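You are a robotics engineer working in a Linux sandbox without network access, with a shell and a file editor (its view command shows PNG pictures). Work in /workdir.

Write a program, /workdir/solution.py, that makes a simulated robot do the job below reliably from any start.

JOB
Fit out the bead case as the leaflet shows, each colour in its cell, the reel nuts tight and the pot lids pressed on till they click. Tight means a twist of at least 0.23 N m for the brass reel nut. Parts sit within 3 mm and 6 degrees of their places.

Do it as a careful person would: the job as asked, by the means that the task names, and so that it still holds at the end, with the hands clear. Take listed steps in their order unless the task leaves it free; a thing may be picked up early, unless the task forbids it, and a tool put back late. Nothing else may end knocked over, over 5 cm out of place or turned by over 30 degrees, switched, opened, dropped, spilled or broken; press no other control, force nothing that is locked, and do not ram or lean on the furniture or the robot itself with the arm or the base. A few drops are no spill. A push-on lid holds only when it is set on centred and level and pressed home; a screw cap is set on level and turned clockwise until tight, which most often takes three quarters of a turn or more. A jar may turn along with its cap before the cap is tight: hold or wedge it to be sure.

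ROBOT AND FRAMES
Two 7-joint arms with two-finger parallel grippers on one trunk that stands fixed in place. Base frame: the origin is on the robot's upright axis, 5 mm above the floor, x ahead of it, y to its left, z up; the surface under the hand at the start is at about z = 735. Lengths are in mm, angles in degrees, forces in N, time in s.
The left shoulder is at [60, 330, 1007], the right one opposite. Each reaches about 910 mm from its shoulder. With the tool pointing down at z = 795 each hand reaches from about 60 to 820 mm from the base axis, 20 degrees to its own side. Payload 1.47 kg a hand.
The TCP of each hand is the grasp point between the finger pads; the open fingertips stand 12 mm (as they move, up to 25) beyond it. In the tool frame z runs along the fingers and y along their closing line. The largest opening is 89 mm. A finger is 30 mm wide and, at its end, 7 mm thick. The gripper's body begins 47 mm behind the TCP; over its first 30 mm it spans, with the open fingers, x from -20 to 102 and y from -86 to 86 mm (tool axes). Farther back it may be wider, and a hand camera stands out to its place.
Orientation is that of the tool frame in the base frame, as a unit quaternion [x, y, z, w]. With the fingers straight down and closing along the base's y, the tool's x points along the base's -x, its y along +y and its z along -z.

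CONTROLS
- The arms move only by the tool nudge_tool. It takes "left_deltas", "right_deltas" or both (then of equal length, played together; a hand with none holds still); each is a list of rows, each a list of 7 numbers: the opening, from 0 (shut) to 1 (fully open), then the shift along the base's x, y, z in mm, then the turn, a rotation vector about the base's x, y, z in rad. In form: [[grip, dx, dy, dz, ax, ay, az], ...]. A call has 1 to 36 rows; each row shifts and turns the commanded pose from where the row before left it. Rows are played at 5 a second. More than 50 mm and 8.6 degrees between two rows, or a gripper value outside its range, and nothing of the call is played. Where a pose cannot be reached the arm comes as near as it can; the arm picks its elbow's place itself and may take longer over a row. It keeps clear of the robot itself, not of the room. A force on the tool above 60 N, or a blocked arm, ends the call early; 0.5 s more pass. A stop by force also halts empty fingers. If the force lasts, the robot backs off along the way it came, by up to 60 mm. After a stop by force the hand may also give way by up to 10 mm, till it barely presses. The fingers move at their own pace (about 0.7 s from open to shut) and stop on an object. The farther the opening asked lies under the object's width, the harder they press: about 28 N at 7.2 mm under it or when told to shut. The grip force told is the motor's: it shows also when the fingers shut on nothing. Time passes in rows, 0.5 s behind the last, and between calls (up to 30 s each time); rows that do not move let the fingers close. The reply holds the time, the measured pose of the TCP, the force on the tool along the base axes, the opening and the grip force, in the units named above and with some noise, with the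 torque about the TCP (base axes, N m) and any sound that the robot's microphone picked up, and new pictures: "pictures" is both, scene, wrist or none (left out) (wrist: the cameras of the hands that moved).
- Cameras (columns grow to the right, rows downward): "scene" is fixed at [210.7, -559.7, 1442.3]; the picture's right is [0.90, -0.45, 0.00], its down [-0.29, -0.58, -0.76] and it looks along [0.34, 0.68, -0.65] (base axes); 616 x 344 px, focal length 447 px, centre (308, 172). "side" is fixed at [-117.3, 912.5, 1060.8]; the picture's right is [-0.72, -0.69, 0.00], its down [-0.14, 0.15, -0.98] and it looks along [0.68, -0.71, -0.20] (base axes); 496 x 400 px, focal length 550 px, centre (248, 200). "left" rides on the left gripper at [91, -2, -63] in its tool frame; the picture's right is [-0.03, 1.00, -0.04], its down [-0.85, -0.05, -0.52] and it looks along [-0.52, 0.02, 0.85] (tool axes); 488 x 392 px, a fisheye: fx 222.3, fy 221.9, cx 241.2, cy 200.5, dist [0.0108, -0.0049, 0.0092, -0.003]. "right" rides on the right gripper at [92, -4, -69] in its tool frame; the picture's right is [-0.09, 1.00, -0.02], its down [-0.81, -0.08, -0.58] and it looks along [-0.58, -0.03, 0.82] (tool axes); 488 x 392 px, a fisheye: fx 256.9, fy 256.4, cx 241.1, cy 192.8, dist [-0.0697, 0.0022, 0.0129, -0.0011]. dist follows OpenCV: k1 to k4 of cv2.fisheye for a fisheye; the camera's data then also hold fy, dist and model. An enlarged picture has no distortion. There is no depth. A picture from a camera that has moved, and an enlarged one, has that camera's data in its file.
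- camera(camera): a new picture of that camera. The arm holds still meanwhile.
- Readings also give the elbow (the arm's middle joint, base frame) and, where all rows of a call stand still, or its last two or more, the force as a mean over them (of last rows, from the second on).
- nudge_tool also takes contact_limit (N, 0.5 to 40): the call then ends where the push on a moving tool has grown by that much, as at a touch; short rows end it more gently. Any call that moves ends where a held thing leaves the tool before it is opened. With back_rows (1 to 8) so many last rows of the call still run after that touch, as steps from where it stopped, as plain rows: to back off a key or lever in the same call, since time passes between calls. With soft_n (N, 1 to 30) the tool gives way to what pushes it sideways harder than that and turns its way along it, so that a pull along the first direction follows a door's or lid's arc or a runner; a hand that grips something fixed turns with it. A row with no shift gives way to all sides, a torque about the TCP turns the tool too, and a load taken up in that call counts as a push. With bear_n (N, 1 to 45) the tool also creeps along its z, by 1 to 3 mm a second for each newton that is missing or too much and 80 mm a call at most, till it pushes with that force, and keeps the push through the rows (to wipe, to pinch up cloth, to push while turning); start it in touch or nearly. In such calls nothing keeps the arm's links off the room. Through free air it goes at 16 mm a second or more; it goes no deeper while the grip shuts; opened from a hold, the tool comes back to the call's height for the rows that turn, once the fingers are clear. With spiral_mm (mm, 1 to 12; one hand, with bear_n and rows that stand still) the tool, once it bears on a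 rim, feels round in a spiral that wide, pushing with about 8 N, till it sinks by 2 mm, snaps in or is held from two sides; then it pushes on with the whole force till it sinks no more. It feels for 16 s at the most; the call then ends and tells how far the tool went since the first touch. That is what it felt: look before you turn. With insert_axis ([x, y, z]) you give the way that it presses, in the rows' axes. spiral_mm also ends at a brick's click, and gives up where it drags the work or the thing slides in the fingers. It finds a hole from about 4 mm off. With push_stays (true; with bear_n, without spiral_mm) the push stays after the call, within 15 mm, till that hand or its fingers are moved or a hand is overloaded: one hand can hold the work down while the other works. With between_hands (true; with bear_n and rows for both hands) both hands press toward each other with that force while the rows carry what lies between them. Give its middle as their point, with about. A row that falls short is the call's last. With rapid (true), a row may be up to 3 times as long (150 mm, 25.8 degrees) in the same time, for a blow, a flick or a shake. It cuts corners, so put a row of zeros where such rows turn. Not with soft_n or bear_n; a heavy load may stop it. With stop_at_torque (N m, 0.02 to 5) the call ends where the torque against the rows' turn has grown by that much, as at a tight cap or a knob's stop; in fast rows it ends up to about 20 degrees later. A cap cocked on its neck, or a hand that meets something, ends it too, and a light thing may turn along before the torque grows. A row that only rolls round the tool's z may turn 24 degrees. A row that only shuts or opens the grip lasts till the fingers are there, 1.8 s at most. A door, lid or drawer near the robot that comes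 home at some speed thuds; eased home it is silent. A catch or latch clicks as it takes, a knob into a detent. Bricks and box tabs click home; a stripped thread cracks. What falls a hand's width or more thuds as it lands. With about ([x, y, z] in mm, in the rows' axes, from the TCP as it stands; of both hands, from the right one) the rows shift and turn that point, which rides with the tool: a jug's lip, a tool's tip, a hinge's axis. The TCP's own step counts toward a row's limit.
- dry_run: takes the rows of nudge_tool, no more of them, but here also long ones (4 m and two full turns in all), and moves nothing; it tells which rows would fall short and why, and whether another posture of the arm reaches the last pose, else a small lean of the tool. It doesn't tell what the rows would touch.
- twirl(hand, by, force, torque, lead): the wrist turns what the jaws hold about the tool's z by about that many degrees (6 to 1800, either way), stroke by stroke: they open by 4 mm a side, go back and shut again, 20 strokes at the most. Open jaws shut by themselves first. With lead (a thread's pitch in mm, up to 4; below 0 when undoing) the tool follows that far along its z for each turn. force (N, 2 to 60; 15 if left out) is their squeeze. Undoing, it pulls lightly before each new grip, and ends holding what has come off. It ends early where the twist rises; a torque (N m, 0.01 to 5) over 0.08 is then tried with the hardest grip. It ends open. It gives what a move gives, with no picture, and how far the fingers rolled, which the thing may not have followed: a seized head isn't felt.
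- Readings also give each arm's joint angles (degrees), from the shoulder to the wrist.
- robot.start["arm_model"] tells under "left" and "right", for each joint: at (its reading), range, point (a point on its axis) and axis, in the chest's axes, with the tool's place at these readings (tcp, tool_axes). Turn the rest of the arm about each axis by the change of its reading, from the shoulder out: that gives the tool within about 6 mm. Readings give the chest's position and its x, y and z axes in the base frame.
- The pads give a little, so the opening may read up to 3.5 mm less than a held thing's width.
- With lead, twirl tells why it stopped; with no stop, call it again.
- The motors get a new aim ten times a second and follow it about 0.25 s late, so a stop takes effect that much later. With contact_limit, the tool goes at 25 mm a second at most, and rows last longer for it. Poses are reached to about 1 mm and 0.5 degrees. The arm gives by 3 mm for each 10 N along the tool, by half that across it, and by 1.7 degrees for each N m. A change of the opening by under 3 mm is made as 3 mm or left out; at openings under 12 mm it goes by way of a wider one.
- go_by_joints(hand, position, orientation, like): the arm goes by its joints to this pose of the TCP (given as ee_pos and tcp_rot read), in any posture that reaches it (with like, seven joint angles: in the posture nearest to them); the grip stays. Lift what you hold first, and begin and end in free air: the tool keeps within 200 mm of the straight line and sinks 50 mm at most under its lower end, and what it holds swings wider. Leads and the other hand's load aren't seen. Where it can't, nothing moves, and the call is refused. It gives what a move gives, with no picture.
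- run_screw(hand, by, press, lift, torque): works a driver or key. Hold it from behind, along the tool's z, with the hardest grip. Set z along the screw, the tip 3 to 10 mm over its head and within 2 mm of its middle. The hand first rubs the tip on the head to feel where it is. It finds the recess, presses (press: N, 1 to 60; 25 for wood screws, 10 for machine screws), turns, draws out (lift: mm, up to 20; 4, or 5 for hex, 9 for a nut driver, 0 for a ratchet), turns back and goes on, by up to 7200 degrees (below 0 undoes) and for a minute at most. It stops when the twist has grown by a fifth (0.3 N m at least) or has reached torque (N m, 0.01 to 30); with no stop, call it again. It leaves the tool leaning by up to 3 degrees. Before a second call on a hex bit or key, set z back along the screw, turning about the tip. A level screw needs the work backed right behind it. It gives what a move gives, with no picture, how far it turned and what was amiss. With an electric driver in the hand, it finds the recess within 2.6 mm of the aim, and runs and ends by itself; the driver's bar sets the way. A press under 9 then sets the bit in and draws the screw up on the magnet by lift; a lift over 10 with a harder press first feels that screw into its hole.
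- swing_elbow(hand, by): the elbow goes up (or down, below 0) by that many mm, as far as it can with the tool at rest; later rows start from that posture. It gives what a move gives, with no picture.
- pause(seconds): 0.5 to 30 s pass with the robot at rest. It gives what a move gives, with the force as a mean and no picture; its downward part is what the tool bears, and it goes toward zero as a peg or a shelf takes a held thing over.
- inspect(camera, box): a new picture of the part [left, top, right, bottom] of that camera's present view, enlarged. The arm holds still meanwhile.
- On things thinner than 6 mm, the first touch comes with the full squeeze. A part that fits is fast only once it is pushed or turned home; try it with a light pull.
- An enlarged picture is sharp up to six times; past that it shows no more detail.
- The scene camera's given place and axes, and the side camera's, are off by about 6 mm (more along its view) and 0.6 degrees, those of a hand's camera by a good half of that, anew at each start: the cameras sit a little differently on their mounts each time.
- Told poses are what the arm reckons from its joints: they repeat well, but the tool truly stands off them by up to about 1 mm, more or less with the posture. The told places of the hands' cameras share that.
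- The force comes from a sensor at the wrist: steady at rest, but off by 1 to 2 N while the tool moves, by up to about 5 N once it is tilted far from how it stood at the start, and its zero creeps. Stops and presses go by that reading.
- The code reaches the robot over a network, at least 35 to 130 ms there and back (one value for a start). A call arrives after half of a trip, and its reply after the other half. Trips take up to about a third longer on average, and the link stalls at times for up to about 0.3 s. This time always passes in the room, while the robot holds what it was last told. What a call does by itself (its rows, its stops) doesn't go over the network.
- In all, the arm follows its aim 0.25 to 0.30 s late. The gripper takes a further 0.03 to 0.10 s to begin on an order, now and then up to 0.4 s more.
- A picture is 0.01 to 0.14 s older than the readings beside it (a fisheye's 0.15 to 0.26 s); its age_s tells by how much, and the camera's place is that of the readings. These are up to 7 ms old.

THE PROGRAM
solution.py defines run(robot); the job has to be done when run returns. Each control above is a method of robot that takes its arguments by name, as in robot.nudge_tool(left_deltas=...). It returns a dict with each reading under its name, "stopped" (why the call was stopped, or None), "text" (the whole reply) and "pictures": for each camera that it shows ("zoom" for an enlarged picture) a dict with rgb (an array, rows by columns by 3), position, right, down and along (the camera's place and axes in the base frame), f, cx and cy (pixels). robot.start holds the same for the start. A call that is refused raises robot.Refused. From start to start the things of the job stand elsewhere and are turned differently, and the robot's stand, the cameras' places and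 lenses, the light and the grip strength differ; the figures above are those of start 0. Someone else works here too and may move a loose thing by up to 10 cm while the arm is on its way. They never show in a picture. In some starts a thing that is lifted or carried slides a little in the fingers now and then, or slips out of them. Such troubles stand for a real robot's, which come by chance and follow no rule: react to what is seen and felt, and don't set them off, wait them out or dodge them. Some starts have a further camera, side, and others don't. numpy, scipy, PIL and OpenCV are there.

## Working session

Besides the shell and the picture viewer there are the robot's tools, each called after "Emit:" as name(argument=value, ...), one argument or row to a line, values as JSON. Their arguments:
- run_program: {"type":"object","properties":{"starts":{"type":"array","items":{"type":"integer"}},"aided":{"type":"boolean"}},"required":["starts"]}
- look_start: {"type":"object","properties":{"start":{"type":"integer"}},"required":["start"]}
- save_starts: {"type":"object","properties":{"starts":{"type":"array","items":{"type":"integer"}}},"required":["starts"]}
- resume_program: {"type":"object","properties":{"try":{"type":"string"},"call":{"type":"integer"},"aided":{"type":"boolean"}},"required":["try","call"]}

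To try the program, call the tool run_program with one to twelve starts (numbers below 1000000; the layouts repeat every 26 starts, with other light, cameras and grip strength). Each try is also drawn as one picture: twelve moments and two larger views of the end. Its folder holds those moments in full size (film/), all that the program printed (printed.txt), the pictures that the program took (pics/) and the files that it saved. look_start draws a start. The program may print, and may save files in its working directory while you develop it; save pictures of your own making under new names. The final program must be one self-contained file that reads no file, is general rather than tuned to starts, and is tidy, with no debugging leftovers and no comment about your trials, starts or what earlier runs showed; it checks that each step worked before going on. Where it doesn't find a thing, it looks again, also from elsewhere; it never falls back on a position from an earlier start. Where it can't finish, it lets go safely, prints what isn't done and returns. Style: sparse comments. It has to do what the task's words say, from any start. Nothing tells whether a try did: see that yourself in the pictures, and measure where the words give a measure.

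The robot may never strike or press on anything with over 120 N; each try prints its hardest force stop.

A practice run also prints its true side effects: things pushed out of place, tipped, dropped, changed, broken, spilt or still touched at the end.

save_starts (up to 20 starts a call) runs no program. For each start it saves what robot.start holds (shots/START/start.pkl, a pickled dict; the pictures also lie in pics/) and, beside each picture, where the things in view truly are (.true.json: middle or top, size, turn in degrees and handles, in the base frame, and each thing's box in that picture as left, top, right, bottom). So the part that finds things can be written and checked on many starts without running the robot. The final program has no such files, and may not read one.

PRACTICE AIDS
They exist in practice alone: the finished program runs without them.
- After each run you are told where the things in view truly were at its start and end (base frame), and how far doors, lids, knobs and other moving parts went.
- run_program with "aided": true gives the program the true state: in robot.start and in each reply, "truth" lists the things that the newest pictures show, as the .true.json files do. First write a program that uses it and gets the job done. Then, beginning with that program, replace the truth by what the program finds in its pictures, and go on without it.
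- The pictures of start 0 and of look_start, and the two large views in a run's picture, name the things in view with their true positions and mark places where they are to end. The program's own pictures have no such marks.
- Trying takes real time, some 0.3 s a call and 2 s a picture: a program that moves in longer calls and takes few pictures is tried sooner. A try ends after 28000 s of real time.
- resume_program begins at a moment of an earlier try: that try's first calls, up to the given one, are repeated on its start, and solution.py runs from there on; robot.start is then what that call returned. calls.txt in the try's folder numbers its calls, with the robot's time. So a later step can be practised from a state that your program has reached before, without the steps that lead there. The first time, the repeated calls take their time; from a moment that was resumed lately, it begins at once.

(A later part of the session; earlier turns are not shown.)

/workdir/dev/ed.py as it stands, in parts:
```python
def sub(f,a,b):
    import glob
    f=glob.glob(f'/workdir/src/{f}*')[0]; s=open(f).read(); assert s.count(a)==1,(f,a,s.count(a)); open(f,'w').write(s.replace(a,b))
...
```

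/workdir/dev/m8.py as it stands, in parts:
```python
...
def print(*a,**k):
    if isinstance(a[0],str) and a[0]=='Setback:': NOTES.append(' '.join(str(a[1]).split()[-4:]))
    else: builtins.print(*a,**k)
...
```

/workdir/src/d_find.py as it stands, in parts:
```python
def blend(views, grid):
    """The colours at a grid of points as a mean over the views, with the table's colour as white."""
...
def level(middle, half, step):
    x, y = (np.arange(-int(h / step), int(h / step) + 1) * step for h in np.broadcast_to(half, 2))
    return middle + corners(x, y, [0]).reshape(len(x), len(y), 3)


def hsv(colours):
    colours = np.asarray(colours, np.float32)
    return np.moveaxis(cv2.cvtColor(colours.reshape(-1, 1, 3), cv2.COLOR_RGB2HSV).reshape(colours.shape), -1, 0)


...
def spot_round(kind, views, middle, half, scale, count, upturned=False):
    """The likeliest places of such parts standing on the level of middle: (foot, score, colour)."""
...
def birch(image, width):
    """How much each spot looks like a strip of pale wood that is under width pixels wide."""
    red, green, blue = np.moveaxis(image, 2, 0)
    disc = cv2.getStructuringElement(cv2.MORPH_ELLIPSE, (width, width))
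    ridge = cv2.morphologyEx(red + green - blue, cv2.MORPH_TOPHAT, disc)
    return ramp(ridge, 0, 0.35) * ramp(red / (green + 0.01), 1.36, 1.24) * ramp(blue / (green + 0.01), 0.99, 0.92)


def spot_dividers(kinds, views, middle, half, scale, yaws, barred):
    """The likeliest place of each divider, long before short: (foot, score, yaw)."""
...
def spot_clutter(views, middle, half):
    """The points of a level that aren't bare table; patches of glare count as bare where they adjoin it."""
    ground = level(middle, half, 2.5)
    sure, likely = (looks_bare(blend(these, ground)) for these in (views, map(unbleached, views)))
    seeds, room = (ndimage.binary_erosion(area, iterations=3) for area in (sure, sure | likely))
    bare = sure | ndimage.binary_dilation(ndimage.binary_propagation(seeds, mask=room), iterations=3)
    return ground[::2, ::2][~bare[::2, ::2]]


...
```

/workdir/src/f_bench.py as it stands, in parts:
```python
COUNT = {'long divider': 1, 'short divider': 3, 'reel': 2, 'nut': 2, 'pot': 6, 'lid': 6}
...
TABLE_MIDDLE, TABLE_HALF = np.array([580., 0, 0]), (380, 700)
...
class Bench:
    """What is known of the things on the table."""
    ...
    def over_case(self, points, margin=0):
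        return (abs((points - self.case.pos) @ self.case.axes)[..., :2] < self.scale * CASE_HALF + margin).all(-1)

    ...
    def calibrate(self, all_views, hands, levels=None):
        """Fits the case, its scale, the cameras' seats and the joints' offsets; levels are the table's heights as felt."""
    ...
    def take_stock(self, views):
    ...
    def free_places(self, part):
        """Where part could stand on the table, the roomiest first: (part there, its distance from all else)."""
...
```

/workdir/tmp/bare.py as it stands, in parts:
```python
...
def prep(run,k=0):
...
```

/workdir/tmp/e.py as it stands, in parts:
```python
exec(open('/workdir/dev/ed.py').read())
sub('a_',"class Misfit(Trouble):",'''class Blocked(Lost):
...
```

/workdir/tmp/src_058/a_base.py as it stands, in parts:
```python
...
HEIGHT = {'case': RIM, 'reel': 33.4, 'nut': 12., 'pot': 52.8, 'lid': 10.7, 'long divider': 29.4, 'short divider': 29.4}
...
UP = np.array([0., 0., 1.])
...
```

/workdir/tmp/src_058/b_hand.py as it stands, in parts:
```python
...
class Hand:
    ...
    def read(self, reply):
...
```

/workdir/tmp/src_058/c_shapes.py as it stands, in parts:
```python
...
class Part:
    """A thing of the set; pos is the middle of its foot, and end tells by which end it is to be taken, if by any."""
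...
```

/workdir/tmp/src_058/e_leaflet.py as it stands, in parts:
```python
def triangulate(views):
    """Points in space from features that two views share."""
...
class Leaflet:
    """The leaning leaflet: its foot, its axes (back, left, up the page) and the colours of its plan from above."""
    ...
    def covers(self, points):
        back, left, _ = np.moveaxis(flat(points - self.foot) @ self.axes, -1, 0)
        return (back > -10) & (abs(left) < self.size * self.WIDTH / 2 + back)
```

View /workdir/tmp/b.png

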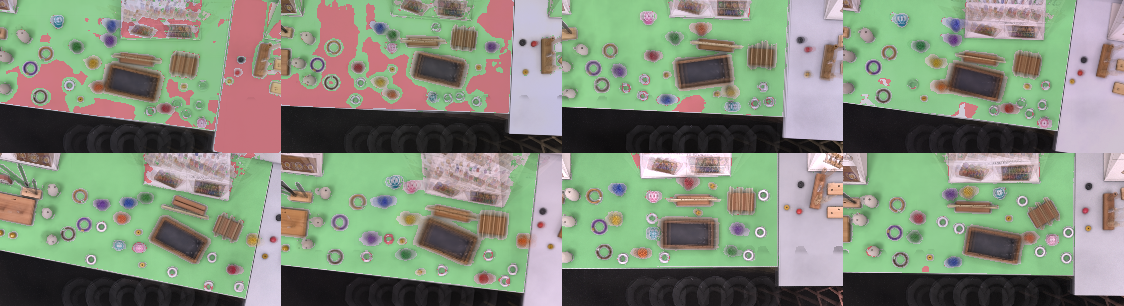

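```bash
cd /workdir; awk '/^def spot_round/,/^def spot_lying/' src/d_find.py
```

```text
def spot_round(kind, views, middle, half, scale, count, upturned=False):
    """The likeliest places of such parts standing on the level of middle: (foot, score, colour)."""
    rise, step = scale * (BEADS_TOP if kind == 'pot' else HEIGHT[kind]) * UP, 1.25
    points = level(middle + rise, half, step)
    image = blend(views, points)
    low, high = {'reel': (14.5, 18.5), 'pot': (0, 14)}.get(kind, (5, 10))
    spots = []
    for at, score in peaks(round_score(kind, image, step / scale, upturned), count, 1.8 * RADIUS[kind] / step):
        r = norm(points - points[at], axis=2) / scale
        spots.append((points[at] - rise, score, np.median(image[(r > low) & (r < high)], axis=0)))
    return spots


def birch(image, width):
    """How much each spot looks like a strip of pale wood that is under width pixels wide."""
    red, green, blue = np.moveaxis(image, 2, 0)
    disc = cv2.getStructuringElement(cv2.MORPH_ELLIPSE, (width, width))
    ridge = cv2.morphologyEx(red + green - blue, cv2.MORPH_TOPHAT, disc)
    return ramp(ridge, 0, 0.35) * ramp(red / (green + 0.01), 1.36, 1.24) * ramp(blue / (green + 0.01), 0.99, 0.92)


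def spot_dividers(kinds, views, middle, half, scale, yaws, barred):
    """The likeliest place of each divider, long before short: (foot, score, yaw)."""
    rise, step = scale * HEIGHT[kinds[0]] * UP, 1.5
    points = level(middle + rise, half, step)
    ridge = birch(blend(views, points), 7) * ~barred(points)
    spots = []
    for kind in kinds:
        length = scale * HALF_LENGTH[kind]
        offsets, best = level(0 * UP, length + 14, step), (-1,)
        for yaw in yaws:
            along, across, _ = np.moveaxis(abs(offsets @ rz(yaw)), 2, 0)
            top, beyond = ramp(across, 2.5, 0.5) * (along < length), (across < 3) & (abs(along - length - 8) < 5)
            score = cv2.filter2D(ridge, -1, (top - beyond) / top.sum())
            at = np.unravel_index(score.argmax(), score.shape)
            best = max(best, (float(score[at]), at, yaw))
        score, at, yaw = best
        ridge_line = np.array(at)[:, None] + np.linspace(-1, 1, 120) * length / step * rz(yaw)[:2, :1]
        weakest = ndimage.map_coordinates(ndimage.maximum_filter(ridge, 3), ridge_line, order=1).reshape(5, -1).mean(1).min()
        spots.append((points[at] - rise, min(score, 1.5 * weakest), yaw))
        if spots[-1][1] > 0.5 or kind == kinds[-1]:
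            ridge[(abs((points - points[at]) @ rz(yaw)) < [length + 10, 12, 1]).all(2)] = 0
    return spots


def spot_lying(size, hue, hue_range, views, middle, half, barred):
```

```bash
cd /workdir; python - <<'E'
exec(open('/workdir/dev/ed.py').read())
sub('d_','ndimage.binary_propagation(seeds, mask=room)','ndimage.binary_dilation(seeds, iterations=20, mask=room)')
E
cat > tmp/glare.py <<'E'
exec(open('/workdir/tmp/bare.py').read())
def bench(run,k):
    V,H,foot=prep(run,k)
    for h in H: h.tint=None
    b=Bench(V[:24]); b.calibrate(V,H); b.leaflet=Leaflet(V[:24],triangulate(V[:24]),b.level); return b,V[:24]
if __name__=='__main__':
  ims=[]
  for run,k,kind,at in (('058_start206',0,'reel',(349,-303)),('058_start215',0,'long divider',(754,-4)),('058_start215',2,'long divider',(754,-4))):
    b,V=bench(run,k); pickle.dump((b,V),open(f'/workdir/tmp/gl_{run[-3:]}_{k}.pkl','wb')); mid=TABLE_MIDDLE+b.level*UP; b.take_stock(V)
    print(run,k,b.level.round(1),[sum(p.kind==q for p in b.loose) for q in COUNT],'free',[(p.pos[:2].round().tolist(),round(r)) for p,r in b.free_places(Part('nut',mid))[:6]])
    if kind=='reel': print([(f[:2].round(),round(float(s),2),c) for f,s,c in spot_round('reel',V,mid,TABLE_HALF,b.scale,4)], hsv(b.leaflet.colours)[0][[0,4]])
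    else: print([(f[:2].round(),round(float(s),2),y) for f,s,y in spot_dividers([kind]+3*['short divider'],V,mid+3*UP,TABLE_HALF,b.scale,range(0,180,2),lambda p:b.leaflet.covers(p)|b.over_case(p))])
    g=level(np.array([*at,b.level+b.scale*HEIGHT[kind]+3*(kind!='reel')]),(50,140),0.75); im=blend(V,g)
    ims.append(np.vstack([np.clip(im*200,0,255),np.dstack([birch(im,14)*255]*3)])[::-1,::-1].astype(np.uint8))
  cv2.imwrite('/workdir/tmp/b.png',np.hstack(ims)[...,::-1])
E
python tmp/glare.py; awk '/^def round_score/,/^def spot_round/' src/d_find.py
```

```text
058_start206 0 734.8 [1, 3, 2, 2, 6, 6] free [([700.0, -360.0], 53), ([620.0, -350.0], 50), ([640.0, 340.0], 50), ([760.0, -370.0], 49), ([660.0, -360.0], 47), ([670.0, 380.0], 45)]
[(array([852., 409.]), 0.91, array([0.29, 0.68, 0.77], dtype=float32)), (array([ 349., -304.]), 0.61, array([0.98, 0.7 , 0.94], dtype=float32)), (array([929., 672.]), 0.4, array([0.58, 0.41, 0.37], dtype=float32)), (array([ 601., -586.]), 0.36, array([0.73, 0.54, 0.4 ], dtype=float32))] [351.2  156.21]
058_start215 0 734.1 [1, 3, 2, 2, 6, 6] free [([630.0, -380.0], 54), ([530.0, -270.0], 45), ([670.0, 100.0], 41), ([640.0, -350.0], 40), ([570.0, 110.0], 39), ([660.0, -400.0], 39)]
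[(array([754.,  -3.]), 0.54, 88), (array([ 764., -208.]), 0.89, 172), (array([ 760., -249.]), 0.84, 172), (array([ 769., -168.]), 0.8, 172)]
058_start215 2 734.6 [0, 3, 2, 2, 6, 6] free [([540.0, -350.0], 78), ([510.0, -360.0], 67), ([570.0, -370.0], 64), ([610.0, -370.0], 59), ([470.0, -370.0], 59), ([540.0, -310.0], 59)]
[(array([ 734., -204.]), 0.04, 172), (array([ 764., -208.]), 0.84, 172), (array([ 760., -249.]), 0.77, 172), (array([ 769., -168.]), 0.73, 172)]
def round_score(kind, image, step, upturned):
    """How much each spot of a level picture looks like the top of this kind of part; step is in nominal mm."""
    r = norm(level(0 * UP, RADIUS[kind] + 6, step), axis=2)
    hue, saturation, _ = hsv(image)

    def mean(feature, low, high):
        band = ((r >= low) & (r < high)).astype(float)
        return cv2.filter2D(feature.astype(np.float32), -1, band / band.sum())

    def band(low, high):
        return ramp(r, low - 0.8, low + 0.8) * ramp(r, high + 0.8, high - 0.8)
    if kind == 'lid':
        ring = band(20.7, 23) + 0.4 * (r > 23) if upturned else band(16, 22.3) + 0.3 * (r < 16)
        score = correlate(image.min(2), ring, (r > 13) & (r < 26), 0.03)
        return score * ramp(mean(saturation, 0, 21), 0.3, 0.2)
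    if kind == 'reel':
        score = correlate(image.min(2), band(3.5, 12.8) + band(20.2, 22), r < 22, 0.04)
        return score * ramp(mean(saturation, 14, 19), 0.15, 0.3)
    if kind == 'nut':
        score = correlate(image[..., 0] + image[..., 1] - 2 * image[..., 2], band(3.3, 11), r < 15, 0.08)
        return score * ramp(mean(abs(hue - BRASS_HUE) < 22, 5, 10), 0.5, 0.85)
    return correlate(saturation, band(-9, 20), r < 27, 0.05) * ramp(mean(saturation, 0, 15), 0.3, 0.45)


def spot_round(kind, views, middle, half, scale, count, upturned=False):
```

View /workdir/tmp/b.png

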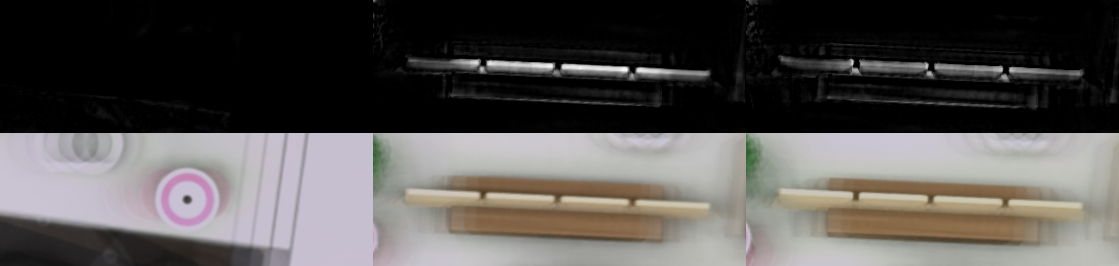

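```bash
cd /workdir; grep -n -A4 "def hue_gap\|^def hsv" src/*.py | cut -d- -f3- ; sed -n '/def read_plan\|def colours\|self.colours/,$p' src/e_leaflet.py | tail -42
```

```text
src/d_find.py:24:def hsv(colours):
    colours = np.asarray(colours, np.float32)
    return np.moveaxis(cv2.cvtColor(colours.reshape(-1, 1, 3), cv2.COLOR_RGB2HSV).reshape(colours.shape), -1, 0)


src/d_find.py:29:def hue_gap(colours, hue):
    return abs(wrap(hsv(colours)[0] - hue))


def ramp(value, zero, one):
            best, setback = (0,), points[:, 2] * np.tan(np.radians(self.LEAN))
            for yaw in np.arange(-50, 50, 0.5):
                depths = np.sort(points @ rz(yaw)[:, 0] - setback)
                counts = np.searchsorted(depths, depths + 6) - np.arange(len(depths))
                best = max(best, (counts.max(), yaw, depths[counts.argmax() + counts.max() // 2]))
            _, yaw, depth = best
            back, left, _ = (points @ rz(yaw)).T
            on_page = abs(back - setback - depth) < 7
            self.seek_plan(views, rz(yaw) @ [depth, np.median(left[on_page]), level_z], rz(yaw) @ spin([0, self.LEAN, 0]))
            points = points[~on_page]

    def seek_plan(self, views, foot, axes):
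        page = level(np.array([50., 0, 0]), (60, 400), 1.25)[..., ::-1]
        image = blend(views, foot + page @ axes.T)
        image /= np.median(image[image.min(2) >= np.percentile(image.min(2), 60)], axis=0)
        offsets = level(0 * UP, (48, 84), 1.25)[..., 1::-1] * [-1, 1]
        for size in np.arange(0.88, 1.13, 0.02):
            plan = offsets / (size * self.PLAN_SCALE)
            out, r = (abs(plan) - CASE_HALF).max(2), norm(plan[:, :, None] - CELLS, axis=3)
            score = (correlate(image.min(2), out > 0, out < 9, 0.05) +
                     correlate(image.max(2), r.min(2) < 21, r.min(2) < 26, 0.03)) / 2
            at = np.unravel_index(score.argmax(), score.shape)
            if score[at] > self.score:
                plan = (page - page[at])[..., 1:] * [-1, 1] / (size * self.PLAN_SCALE)
                paper = np.median(image[abs((abs(plan) - CASE_HALF).max(2) - 7) < 3], axis=0)
                self.colours = [np.median(image[abs(norm(plan - cell, axis=2) - middle) < half], axis=0) / paper
                                for cell, (middle, half) in zip(CELLS, ([(17, 2.5)] + [(0, 13)] * 3) * 2)]
                self.score, self.axes, self.size = score[at], axes, size
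                self.foot = foot + axes[:, 1] * (page[at][1] - size * self.PLAN_AT)

    def points(self):
        page = corners([0], np.linspace(-0.52, 0.52, 32) * self.WIDTH, np.linspace(0, self.TALL, 24))
        return self.foot + self.size * page @ self.axes.T

    def hides(self, point, eye):
        a, b = (np.array([eye, point]) - self.foot) @ self.axes / self.size
        _, left, up = a + (b - a) * a[0] / (a[0] - b[0])
        return a[0] < 0 < b[0] and abs(left) < self.WIDTH / 2 and up < self.TALL

    def covers(self, points):
        back, left, _ = np.moveaxis(flat(points - self.foot) @ self.axes, -1, 0)
        return (back > -10) & (abs(left) < self.size * self.WIDTH / 2 + back)
```

```bash
cd /workdir && ls src tmp/src_058 && diff -r src tmp/src_058; cat tmp/src_058/*.py | cmp - solution.py && echo same; wc -l src/*.py
```

```text
src:
a_base.py
b_hand.py
c_edges.py
c_shapes.py
d_find.py
e_leaflet.py
f_bench.py
g_plan.py
h_job.py

tmp/src_058:
a_base.py
b_hand.py
c_edges.py
c_shapes.py
d_find.py
e_leaflet.py
f_bench.py
g_plan.py
h_job.py
diff -r src/d_find.py tmp/src_058/d_find.py
155,167d154
< def unbleached(view):
<     """The view with the table's tint put back where glare has taken it away."""
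<     view, rgb = copy(view), view.rgb
<     glare = (rgb.max(2) > 250) & (rgb.min(2) > 200)
<     view.rgb = np.where(glare[..., None], rgb.mean(2)[..., None] * view.hand.tint, rgb)
<     return view
< 
< 
< def looks_bare(image):
<     light, tinge = image.min(2), np.ptp(cv2.blur(image, (5, 5)), axis=2)
<     return (cv2.morphologyEx(light, cv2.MORPH_GRADIENT, np.ones((3, 3))) <= 0.15) & (light >= 0.55) & (tinge <= 0.05)
< 
< 
169c156
<     """The points of a level that aren't bare table; patches of glare count as bare where they adjoin it."""
---
>     """The points of a level that don't look like bare table."""
171,174c158,161
<     sure, likely = (looks_bare(blend(these, ground)) for these in (views, map(unbleached, views)))
<     seeds, room = (ndimage.binary_erosion(area, iterations=3) for area in (sure, sure | likely))
<     bare = sure | ndimage.binary_dilation(ndimage.binary_dilation(seeds, iterations=20, mask=room), iterations=3)
<     return ground[::2, ::2][~bare[::2, ::2]]
---
>     image = blend(views, ground)
>     light, tinge = image.min(2), np.ptp(cv2.blur(image, (5, 5)), axis=2)
>     busy = (cv2.morphologyEx(light, cv2.MORPH_GRADIENT, np.ones((3, 3))) > 0.15) | (light < 0.55) | (tinge > 0.05)
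>     return ground[::2, ::2][busy[::2, ::2]]
same
  150 src/a_base.py
  215 src/b_hand.py
  101 src/c_edges.py
  116 src/c_shapes.py
  193 src/d_find.py
   75 src/e_leaflet.py
  256 src/f_bench.py
  187 src/g_plan.py
  590 src/h_job.py
 1883 total
```

```bash
cd /workdir && cat src/d_find.py
```

```text
def blend(views, grid):
    """The colours at a grid of points as a mean over the views, with the table's colour as white."""
    total, weights = np.zeros(grid.shape, np.float32), np.full(grid.shape[:2], 1e-4, np.float32)
    for view in views:
        coarse = grid[::4, ::4]
        rays = coarse - view.pos
        weight = ndimage.uniform_filter(seen(view, coarse) * 1., 5) * 2 - 1
        weight = np.maximum(weight, 0) ** 2 * (rays[..., 2] / norm(rays, axis=2)) ** 4
        for box in ndimage.find_objects((weight > 1e-3) * 1):
            part = tuple(slice(4 * b.start, 4 * b.stop) for b in box)
            fine = cv2.resize(weight[box], grid[part].shape[1::-1])
            total[part] += fine[..., None] * (view.sample(view.project(grid[part])) / view.white - 1)
            weights[part] += fine
    return 1 + total / weights[..., None]


def level(middle, half, step):
    x, y = (np.arange(-int(h / step), int(h / step) + 1) * step for h in np.broadcast_to(half, 2))
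    return middle + corners(x, y, [0]).reshape(len(x), len(y), 3)


def hsv(colours):
    colours = np.asarray(colours, np.float32)
    return np.moveaxis(cv2.cvtColor(colours.reshape(-1, 1, 3), cv2.COLOR_RGB2HSV).reshape(colours.shape), -1, 0)


def hue_gap(colours, hue):
    return abs(wrap(hsv(colours)[0] - hue))


def ramp(value, zero, one):
    return np.clip((value - zero) / (one - zero), 0, 1)


def correlate(image, pattern, mask, noise):
    """Normalised correlation; contrast below noise counts for little."""
    image, mask = image.astype(np.float32), mask / mask.sum()
    pattern = pattern - (pattern * mask).sum()
    pattern = pattern / np.sqrt((pattern ** 2 * mask).sum())
    variance = cv2.filter2D(image ** 2, -1, mask) - cv2.filter2D(image, -1, mask) ** 2
    return cv2.filter2D(image, -1, pattern * mask) / np.sqrt(np.maximum(variance, 0) + noise ** 2)


def peaks(score, count, gap):
    score, found = score.copy(), []
    for _ in range(count):
        i, j = np.unravel_index(score.argmax(), score.shape)
        found.append(((i, j), float(score[i, j])))
        cv2.circle(score, (int(j), int(i)), int(gap), -1, -1)
    return found


def round_score(kind, image, step, upturned):
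    """How much each spot of a level picture looks like the top of this kind of part; step is in nominal mm."""
    r = norm(level(0 * UP, RADIUS[kind] + 6, step), axis=2)
    hue, saturation, _ = hsv(image)

    def mean(feature, low, high):
        band = ((r >= low) & (r < high)).astype(float)
        return cv2.filter2D(feature.astype(np.float32), -1, band / band.sum())

    def band(low, high):
        return ramp(r, low - 0.8, low + 0.8) * ramp(r, high + 0.8, high - 0.8)
    if kind == 'lid':
        ring = band(20.7, 23) + 0.4 * (r > 23) if upturned else band(16, 22.3) + 0.3 * (r < 16)
        score = correlate(image.min(2), ring, (r > 13) & (r < 26), 0.03)
        return score * ramp(mean(saturation, 0, 21), 0.3, 0.2)
    if kind == 'reel':
        score = correlate(image.min(2), band(3.5, 12.8) + band(20.2, 22), r < 22, 0.04)
        return score * ramp(mean(saturation, 14, 19), 0.15, 0.3)
    if kind == 'nut':
        score = correlate(image[..., 0] + image[..., 1] - 2 * image[..., 2], band(3.3, 11), r < 15, 0.08)
        return score * ramp(mean(abs(hue - BRASS_HUE) < 22, 5, 10), 0.5, 0.85)
    return correlate(saturation, band(-9, 20), r < 27, 0.05) * ramp(mean(saturation, 0, 15), 0.3, 0.45)


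def spot_round(kind, views, middle, half, scale, count, upturned=False):
    """The likeliest places of such parts standing on the level of middle: (foot, score, colour)."""
    rise, step = scale * (BEADS_TOP if kind == 'pot' else HEIGHT[kind]) * UP, 1.25
    points = level(middle + rise, half, step)
    image = blend(views, points)
    low, high = {'reel': (14.5, 18.5), 'pot': (0, 14)}.get(kind, (5, 10))
    spots = []
    for at, score in peaks(round_score(kind, image, step / scale, upturned), count, 1.8 * RADIUS[kind] / step):
        r = norm(points - points[at], axis=2) / scale
        spots.append((points[at] - rise, score, np.median(image[(r > low) & (r < high)], axis=0)))
    return spots


def birch(image, width):
    """How much each spot looks like a strip of pale wood that is under width pixels wide."""
    red, green, blue = np.moveaxis(image, 2, 0)
    disc = cv2.getStructuringElement(cv2.MORPH_ELLIPSE, (width, width))
    ridge = cv2.morphologyEx(red + green - blue, cv2.MORPH_TOPHAT, disc)
    return ramp(ridge, 0, 0.35) * ramp(red / (green + 0.01), 1.36, 1.24) * ramp(blue / (green + 0.01), 0.99, 0.92)


def spot_dividers(kinds, views, middle, half, scale, yaws, barred):
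    """The likeliest place of each divider, long before short: (foot, score, yaw)."""
    rise, step = scale * HEIGHT[kinds[0]] * UP, 1.5
    points = level(middle + rise, half, step)
    ridge = birch(blend(views, points), 7) * ~barred(points)
    spots = []
    for kind in kinds:
        length = scale * HALF_LENGTH[kind]
        offsets, best = level(0 * UP, length + 14, step), (-1,)
        for yaw in yaws:
            along, across, _ = np.moveaxis(abs(offsets @ rz(yaw)), 2, 0)
            top, beyond = ramp(across, 2.5, 0.5) * (along < length), (across < 3) & (abs(along - length - 8) < 5)
            score = cv2.filter2D(ridge, -1, (top - beyond) / top.sum())
            at = np.unravel_index(score.argmax(), score.shape)
            best = max(best, (float(score[at]), at, yaw))
        score, at, yaw = best
        ridge_line = np.array(at)[:, None] + np.linspace(-1, 1, 120) * length / step * rz(yaw)[:2, :1]
        weakest = ndimage.map_coordinates(ndimage.maximum_filter(ridge, 3), ridge_line, order=1).reshape(5, -1).mean(1).min()
        spots.append((points[at] - rise, min(score, 1.5 * weakest), yaw))
        if spots[-1][1] > 0.5 or kind == kinds[-1]:
            ridge[(abs((points - points[at]) @ rz(yaw)) < [length + 10, 12, 1]).all(2)] = 0
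    return spots


def spot_lying(size, hue, hue_range, views, middle, half, barred):
    """The likeliest places of a thing of this size and hue, or of pale wood: (foot, score, yaw, colour)."""
    rise, step = size[2] / 2 * UP, 2.5
    points, offsets = level(middle + rise, half, step), level(0 * UP, norm(size) / 2 + 8, step)
    image = blend(views, points)
    like = birch(image, 19) if hue is None else ramp(hue_gap(image, hue) - hue_range, 6, -6) * ramp(hsv(image)[1], 0.25, 0.4)
    like, yaws, scores = like * ~barred(points), range(0, 180, 3 if hue is None else 15), []
    for yaw in yaws:
        out = (abs(offsets @ rz(yaw)) - size / 2)[..., :2].max(2)
        inside, around = out < 0, abs(out - 6) < 3
        scores.append(cv2.filter2D(like, -1, inside / inside.sum() - around / around.sum()))
    turn, colours = np.argmax(scores, axis=0), cv2.blur(image, (3, 3))
    return [(points[at] - rise, score, yaws[turn[at]], colours[at]) for at, score in peaks(np.max(scores, axis=0), 3, 12)]


def spot_case(views, middle, half):
    """The case's rough place, from its dark lining inside the brown rim: (rim's middle, score, yaw)."""
    points, offsets = level(middle, half, 4), level(0 * UP, 160, 4)
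    image = blend(views, points)
    dark, brown = ramp(image.max(2), 0.75, 0.45), ramp(image[..., 0] - image[..., 2], 0.05, 0.25)
    best = (-9,)
    for yaw in range(0, 180, 3):
        out = (abs(offsets @ rz(yaw))[..., :2] - [124, 65]).max(2)
        lining, rim, around = out < -18, abs(out + 5) < 6, abs(out - 14) < 5
        score = (cv2.filter2D(dark, -1, lining / lining.sum() - around / around.sum()) +
                 cv2.filter2D(brown, -1, rim / rim.sum() - lining / lining.sum()))
        at = np.unravel_index(score.argmax(), score.shape)
        best = max(best, (float(score[at]) / 2, at, yaw))
    return points[best[1]], best[0], best[2]


def unbleached(view):
    """The view with the table's tint put back where glare has taken it away."""
    view, rgb = copy(view), view.rgb
    glare = (rgb.max(2) > 250) & (rgb.min(2) > 200)
    view.rgb = np.where(glare[..., None], rgb.mean(2)[..., None] * view.hand.tint, rgb)
    return view


def looks_bare(image):
    light, tinge = image.min(2), np.ptp(cv2.blur(image, (5, 5)), axis=2)
    return (cv2.morphologyEx(light, cv2.MORPH_GRADIENT, np.ones((3, 3))) <= 0.15) & (light >= 0.55) & (tinge <= 0.05)


def spot_clutter(views, middle, half):
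    """The points of a level that aren't bare table; patches of glare count as bare where they adjoin it."""
    ground = level(middle, half, 2.5)
    sure, likely = (looks_bare(blend(these, ground)) for these in (views, map(unbleached, views)))
    seeds, room = (ndimage.binary_erosion(area, iterations=3) for area in (sure, sure | likely))
    bare = sure | ndimage.binary_dilation(ndimage.binary_dilation(seeds, iterations=20, mask=room), iterations=3)
    return ground[::2, ::2][~bare[::2, ::2]]


def on_own_table(foot, views):
    """1 if the top around foot has this table's tint, 0 if it is a neighbour's, and 0.7 if glare hides the tint."""
    tops = [(view.sample(view.project(foot + 26 * circle(40))) + 1, view.hand.tint) for view in views]
    shares = [(np.ptp(top / top.mean(1)[:, None] - tint, axis=1) < 0.04).mean()
              for top, tint in tops if np.median(top.max(1)) < 255]
    return ramp(max(shares), 0.1, 0.25) if shares else 0.7


def graininess(middle, views):
    """How grainy the thing at middle looks, all over and in every direction; beads do, and wood doesn't."""
    grains = []
    for view in views:
        patch = view.sample(view.project(middle + level(0 * UP, 13, 0.8) @ view.axes)).max(2)
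        dx, dy = np.gradient(cv2.GaussianBlur(np.log(patch + 20), (0, 0), 1))
        xx, xy, yy = (cv2.GaussianBlur(product, (0, 0), 4) for product in (dx * dx, dx * dy, dy * dy))
        grains.append(np.median(xx + yy - np.hypot(xx - yy, 2 * xy)))
    return np.sqrt(abs(np.median(grains)) / 2)
```

```bash
cd /workdir && cat src/g_plan.py; cat tmp/glare.py
```

```text
GRIP_DEPTH = {'long divider': (14, 19), 'short divider': (14, 19), 'reel': (11, 14), 'nut': (8.5, 9.5),
              'pot': (18, 21), 'lid': (8.8, 8.8)}
FALLEN_GRIP = {'reel': (-12, 30), 'nut': (-16, 18), 'pot': (-11, 30), 'lid': (0, 8.8)}
LEANS = (0, 10, 20, 30, 38, 46)
MOST_LEAN = {'reel': 20, 'nut': 0, 'pot': 20, 'lid': 10}
PICK_GAP, RELEASE_GAP = 13, 6


class Step:
    """One part's place in the case."""

    def __init__(self, name, kind, seat, yaw=0, hue=None):
        self.name, self.kind, self.seat, self.yaw, self.hue = name, kind, np.array(seat, float), yaw, hue
        self.taken = self.part = self.stray = self.hand = None
        self.fast, self.tried, self.blocked, self.failures = False, [], [], 0


def list_steps(leaflet):
    hues, pot_cells = hsv(leaflet.colours)[0], (1, 2, 3, 5, 6, 7)
    cells = [f'{row} cell {column}' for row in ('back', 'front') for column in (4, 3, 2, 1)]
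    return ([Step('long divider', 'long divider', [0, 0, FLOOR])] +
            [Step(f'short divider {k + 2}', 'short divider', [k * PITCH, 0, FLOOR], 90) for k in (-1, 0, 1)] +
            [Step(f'reel in {cells[i]}', 'reel', [*CELLS[i], FLOOR], hue=hues[i]) for i in (0, 4)] +
            [Step(f'nut in {cells[i]}', 'nut', [*CELLS[i], FLOOR + HEIGHT['reel']]) for i in (0, 4)] +
            [Step(f'pot in {cells[i]}', 'pot', [*CELLS[i], FLOOR], hue=hues[i]) for i in pot_cells] +
            [Step(f'lid in {cells[i]}', 'lid', [*CELLS[i], FLOOR + HEIGHT['pot'] - LID_SINK]) for i in pot_cells])


def moved(part, pos, yaw=0):
    return Part(part.kind, pos, yaw, part.colour)


def cheapest(options, part):
    cost, *way = min(options, key=lambda option: option[0])
    if cost == np.inf:
        raise Blocked(part)
    return way


class Planner:
    """Chooses parts, hands and the ways to hold them."""

    def __init__(self, bench, hands):
        self.bench, self.hands = bench, hands

    def part_for(self, steps):
        """The loose part that suits the first of the steps still to do, if there is one."""
        if steps[0].stray in self.bench.loose:
            return steps[0].stray
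        parts = [part for part in self.bench.loose if part.kind == steps[0].kind]
        steps = steps[:1] + [step for step in steps[1:] if step.kind == steps[0].kind and step.hue is not None]
        cost = np.array([[norm(part.pos - self.bench.in_case(step.seat)) / 100 if step.hue is None else
                          min(hue_gap(part.colour, step.hue), 40) for part in parts] for step in steps])
        return next((parts[j] for i, j in zip(*linear_sum_assignment(cost ** 2)) if i == 0 and cost[i, j] < 35), None)

    def goal(self, part, step):
        return moved(part, self.bench.in_case(step.seat), bearing(self.bench.case.axes[:, 0]) + step.yaw)

    def depth(self, kind, lean):
        """How far the fingers' lowest corner reaches under the part's top."""
        wanted, most = self.bench.scale * np.array(GRIP_DEPTH[kind])
        return min(wanted + 15 * np.sin(np.radians(lean)), most)

    def grasp(self, part, heading, lean, side=0):
        """The tool's pose for holding part; a fallen one is held so that its top stays free for the other hand."""
        yaw, scale, top = bearing(part.axes[:, 0]), self.bench.scale, self.bench.top(part)
        turn = heading - yaw - (0 if part.round else wrap(heading - yaw, 180))
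        axes, tip = tool(turn, lean), fingertip(scale * part.size[1])
        if isinstance(part, Fallen):
            frame, (along, depth) = rz(yaw), FALLEN_GRIP.get(part.kind, (35 * side, THICKNESS))
        elif part.round:
            frame, along, depth = part.axes, 0, self.depth(part.kind, lean)
        else:
            usual = (-26 - lean if part.kind == 'long divider' else -28) * np.cos(np.radians(turn))
            frame, along = part.axes, part.end * (scale * part.size[0] / 2 - 14) or usual
            depth = min(self.depth(part.kind, lean), max(top[2] - self.bench.level - scale * RACK_TOP - 1.5, 11))
        toward_top = isinstance(part, Fallen) and part.kind in ROLLING and axes[0, 2] > 0
        pos = -axes @ [0 if toward_top else -0.27 * lean, 0, tip]
        pos[2] = -depth - axes[2] @ [-15, 0, tip]
        return top + along * part.axes[:, 0] + frame @ pos, frame @ axes

    def best_heading(self, hand, part, lean, gap, but):
        """The cost and heading of the best way for hand to hold part where it stands."""
        bench, best = self.bench, (np.inf, 0)
        hard, soft = (points[norm(flat(points - part.pos), axis=1) < reach] for points, reach in (
            (bench.obstacles(but), 260), (np.vstack([bench.strange, bench.clutter + 12 * UP]), 130)))
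        soft = soft[bench.beside(part, soft)]
        opening = max(bench.scale * part.size[1] + gap, 13)
        for heading in bearing(part.axes[:, 0]) + np.arange(0, 360, 15 if part.round else 180):
            pos, axes = self.grasp(part, heading, lean, hand.side)
            twist, strain = abs(hand.twist(pos, heading)), -min(hand.slack(pos, axes), hand.slack(pos + 45 * UP, axes), 0)
            if twist < 145 - abs(attitude(axes)[1]) and strain < STRETCH and axes[2, 2] < -0.66 and axes[2, 0] > -0.35:
                room, doubtful = (clearance(pos, axes, opening, points) for points in (hard, soft))
                if room > 1:
                    cramp = 0.3 * max(10 - room, 0) ** 2 + 0.2 * max(10 - doubtful, 0) ** 2 - min(room, 25) / 10
                    best = min(best, (cramp + strain + twist / 40 + lean / 4, heading))
        return best

    def ways_in(self, part, step):
        """The cost and heading for each hand and lean that could put part in its place."""
        goal, ways = self.goal(part, step), {}
        for hand in self.hands:
            for lean in LEANS:
                if lean <= MOST_LEAN.get(part.kind, 90):
                    there = moved(goal, goal.pos + self.drop(part.kind, lean) * UP, bearing(goal.axes[:, 0]))
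                    ways[hand, lean] = self.best_heading(hand, there, lean, RELEASE_GAP, part)
        return ways

    def drop(self, kind, lean):
        """A reel is let go on its post while the fingers are still over the dividers."""
        return (kind == 'reel') * (self.bench.scale * (RIM - FLOOR - HEIGHT['reel']) + self.depth(kind, lean) + 3)

    def resting_places(self, hand, part, lean, taker):
        """Free places where hand could set part down within the taker's reach: (cost, part there, heading)."""
        places = []
        for there, room in self.bench.free_places(part):
            grip = self.bench.top(there) + 60 * UP
            outward = tool(bearing(grip - hand.shoulder), lean)
            if len(places) < 5 and taker.slack(grip, tool(0)) > 5 and hand.slack(grip, outward) > 0:
                cost, heading = self.best_heading(hand, there, lean, PICK_GAP, part)
                if cost < np.inf:
                    places.append((cost + max(45 - room, 0) / 2, there, heading))
        return sorted(places, key=lambda place: place[0])

    def plan(self, part, step):
        """The hand, lean and heading to pick part with, and the hand to leave it for if it can't be put in at once."""
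        ways_in, picks = self.ways_in(part, step), []
        for part.end in (0,) if part.round else (0, -1, 1):
            for hand in self.hands:
                for lean in LEANS:
                    cost, heading = self.best_heading(hand, part, lean, PICK_GAP, part)
                    cost += 2 * hand.parked + 15 * max(step.tried.count((hand, lean)) - 1, 0) + 60 * step.blocked.count(part.end)
                    picks.append((cost, part.end, hand, lean, heading))
        options = [(cost + ways_in[hand, lean][0], end, hand, lean, heading, None)
                   for cost, end, hand, lean, heading in picks if not end and (hand, lean) in ways_in]
        for cost, end, hand, lean, heading in sorted(picks, key=lambda pick: pick[0]):
            for taker in self.hands:
                total = cost + ways_in[taker, 0][0] + 25
                if total < min(option[0] for option in options):
                    options += [(total + place[0], end, hand, lean, heading, taker)
                                for place in self.resting_places(hand, part, lean, taker)[:1]]
        part.end, *way = cheapest(options, part)
        return way

    def rescue(self, part, step):
        """The hand, lean and heading to pick a fallen part with, and the hand that takes it over."""
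        ways_in, options = self.ways_in(part, step), []
        for hand, taker in (self.hands, self.hands[::-1]):
            for lean in LEANS[:5 if part.round else 3]:
                cost, heading = self.best_heading(hand, part, lean, PICK_GAP, part)
                cost += lean + min(ways_in[taker, 0][0], 60) + 15 * step.tried.count((hand, lean))
                options.append((cost, hand, lean, heading, taker))
        return cheapest(options, part)

    def way_out(self, hand, part):
        """The shift that best takes part clear of its neighbours and into reach; a standing divider goes lengthwise."""
        ways = circle(24) if part.size[1] > THICKNESS else flat(circle(2) @ part.axes.T)
        outline, clutter = flat(self.bench.outline(part)), flat(self.bench.clutter)
        others = cKDTree(np.vstack([flat(self.bench.obstacles(part)), clutter[self.bench.beside(part, clutter)]]))
        return max(45 * ways, key=lambda by: min(hand.slack(part.pos + by, tool(0)), 0) + sum(
            np.sqrt(np.minimum(others.query(outline + share * by)[0], 35)).mean() for share in (0.3, 0.6, 1)) * 10)

    def braces(self, nut):
        """Ways to screw a nut down, the best first: (turning hand, holding hand, point on the rim, its tool's axes)."""
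        bench, ways = self.bench, []
        grip, obstacles = self.grasp(nut, 0, 0)[0], bench.obstacles(bench.case)
        obstacles = np.vstack([obstacles[~bench.over_case(obstacles)], bench.strange])
        sweep = grip + np.vstack([radius * circle(36) + z * UP for radius, z in (
            (45, 0), (80, 35), (116, 45), (116, 90), (116, 130), (80, 190), (80, 250), (0, 0), (60, 90))])
        (x, y), along = CASE_HALF - WALL / 2, np.linspace(-1, 0, 4)
        rim = bench.in_case(np.vstack([corners(along * x, [-y, y], [RIM]), [-x, 0, RIM]]))
        for turner, holder in (self.hands, self.hands[::-1]):
            if turner.slack(grip + 30 * UP, tool(0)) > -STRETCH:
                arm = cKDTree(np.linspace(grip + 260 * UP, turner.shoulder + 150 * UP, 20))
                for k, twist, lean in corners(range(len(rim)), range(-90, 91, 30), (35, 45, 55)):
                    point = rim[int(k)]
                    axes = tool(bearing(point - holder.shoulder) + twist, lean)
                    pos = touching(point, axes)
                    apart = arm.query(np.linspace(pos - 247 * axes[:, 2], holder.shoulder + 150 * UP, 10))[0].min()
                    room = min(clearance(pos, axes, 0, sweep), 5 * clearance(pos, axes, 0, obstacles))
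                    if room > 15 and 0 < holder.slack(pos + 60 * UP, axes) < 450:
                        cost = (max(60 - room, 0) + max(330 - apart, 0) / 3 + lean / 2 + abs(twist) / 6 +
                                max(holder.slack(pos, axes) - 350, 0) / 5)
                        ways.append((cost, turner, holder, point, axes))
        return [way[1:] for way in sorted(ways, key=lambda way: way[0])]
exec(open('/workdir/tmp/bare.py').read())
def bench(run,k):
    V,H,foot=prep(run,k)
    for h in H: h.tint=None
    b=Bench(V[:24]); b.calibrate(V,H); b.leaflet=Leaflet(V[:24],triangulate(V[:24]),b.level); return b,V[:24]
if __name__=='__main__':
  ims=[]
  for run,k,kind,at in (('058_start206',0,'reel',(349,-303)),('058_start215',0,'long divider',(754,-4)),('058_start215',2,'long divider',(754,-4))):
    b,V=bench(run,k); pickle.dump((b,V),open(f'/workdir/tmp/gl_{run[-3:]}_{k}.pkl','wb')); mid=TABLE_MIDDLE+b.level*UP; b.take_stock(V)
    print(run,k,b.level.round(1),[sum(p.kind==q for p in b.loose) for q in COUNT],'free',[(p.pos[:2].round().tolist(),round(r)) for p,r in b.free_places(Part('nut',mid))[:6]])
    if kind=='reel': print([(f[:2].round(),round(float(s),2),c) for f,s,c in spot_round('reel',V,mid,TABLE_HALF,b.scale,4)], hsv(b.leaflet.colours)[0][[0,4]])
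    else: print([(f[:2].round(),round(float(s),2),y) for f,s,y in spot_dividers([kind]+3*['short divider'],V,mid+3*UP,TABLE_HALF,b.scale,range(0,180,2),lambda p:b.leaflet.covers(p)|b.over_case(p))])
    g=level(np.array([*at,b.level+b.scale*HEIGHT[kind]+3*(kind!='reel')]),(50,140),0.75); im=blend(V,g)
    ims.append(np.vstack([np.clip(im*200,0,255),np.dstack([birch(im,14)*255]*3)])[::-1,::-1].astype(np.uint8))
  cv2.imwrite('/workdir/tmp/b.png',np.hstack(ims)[...,::-1])
```

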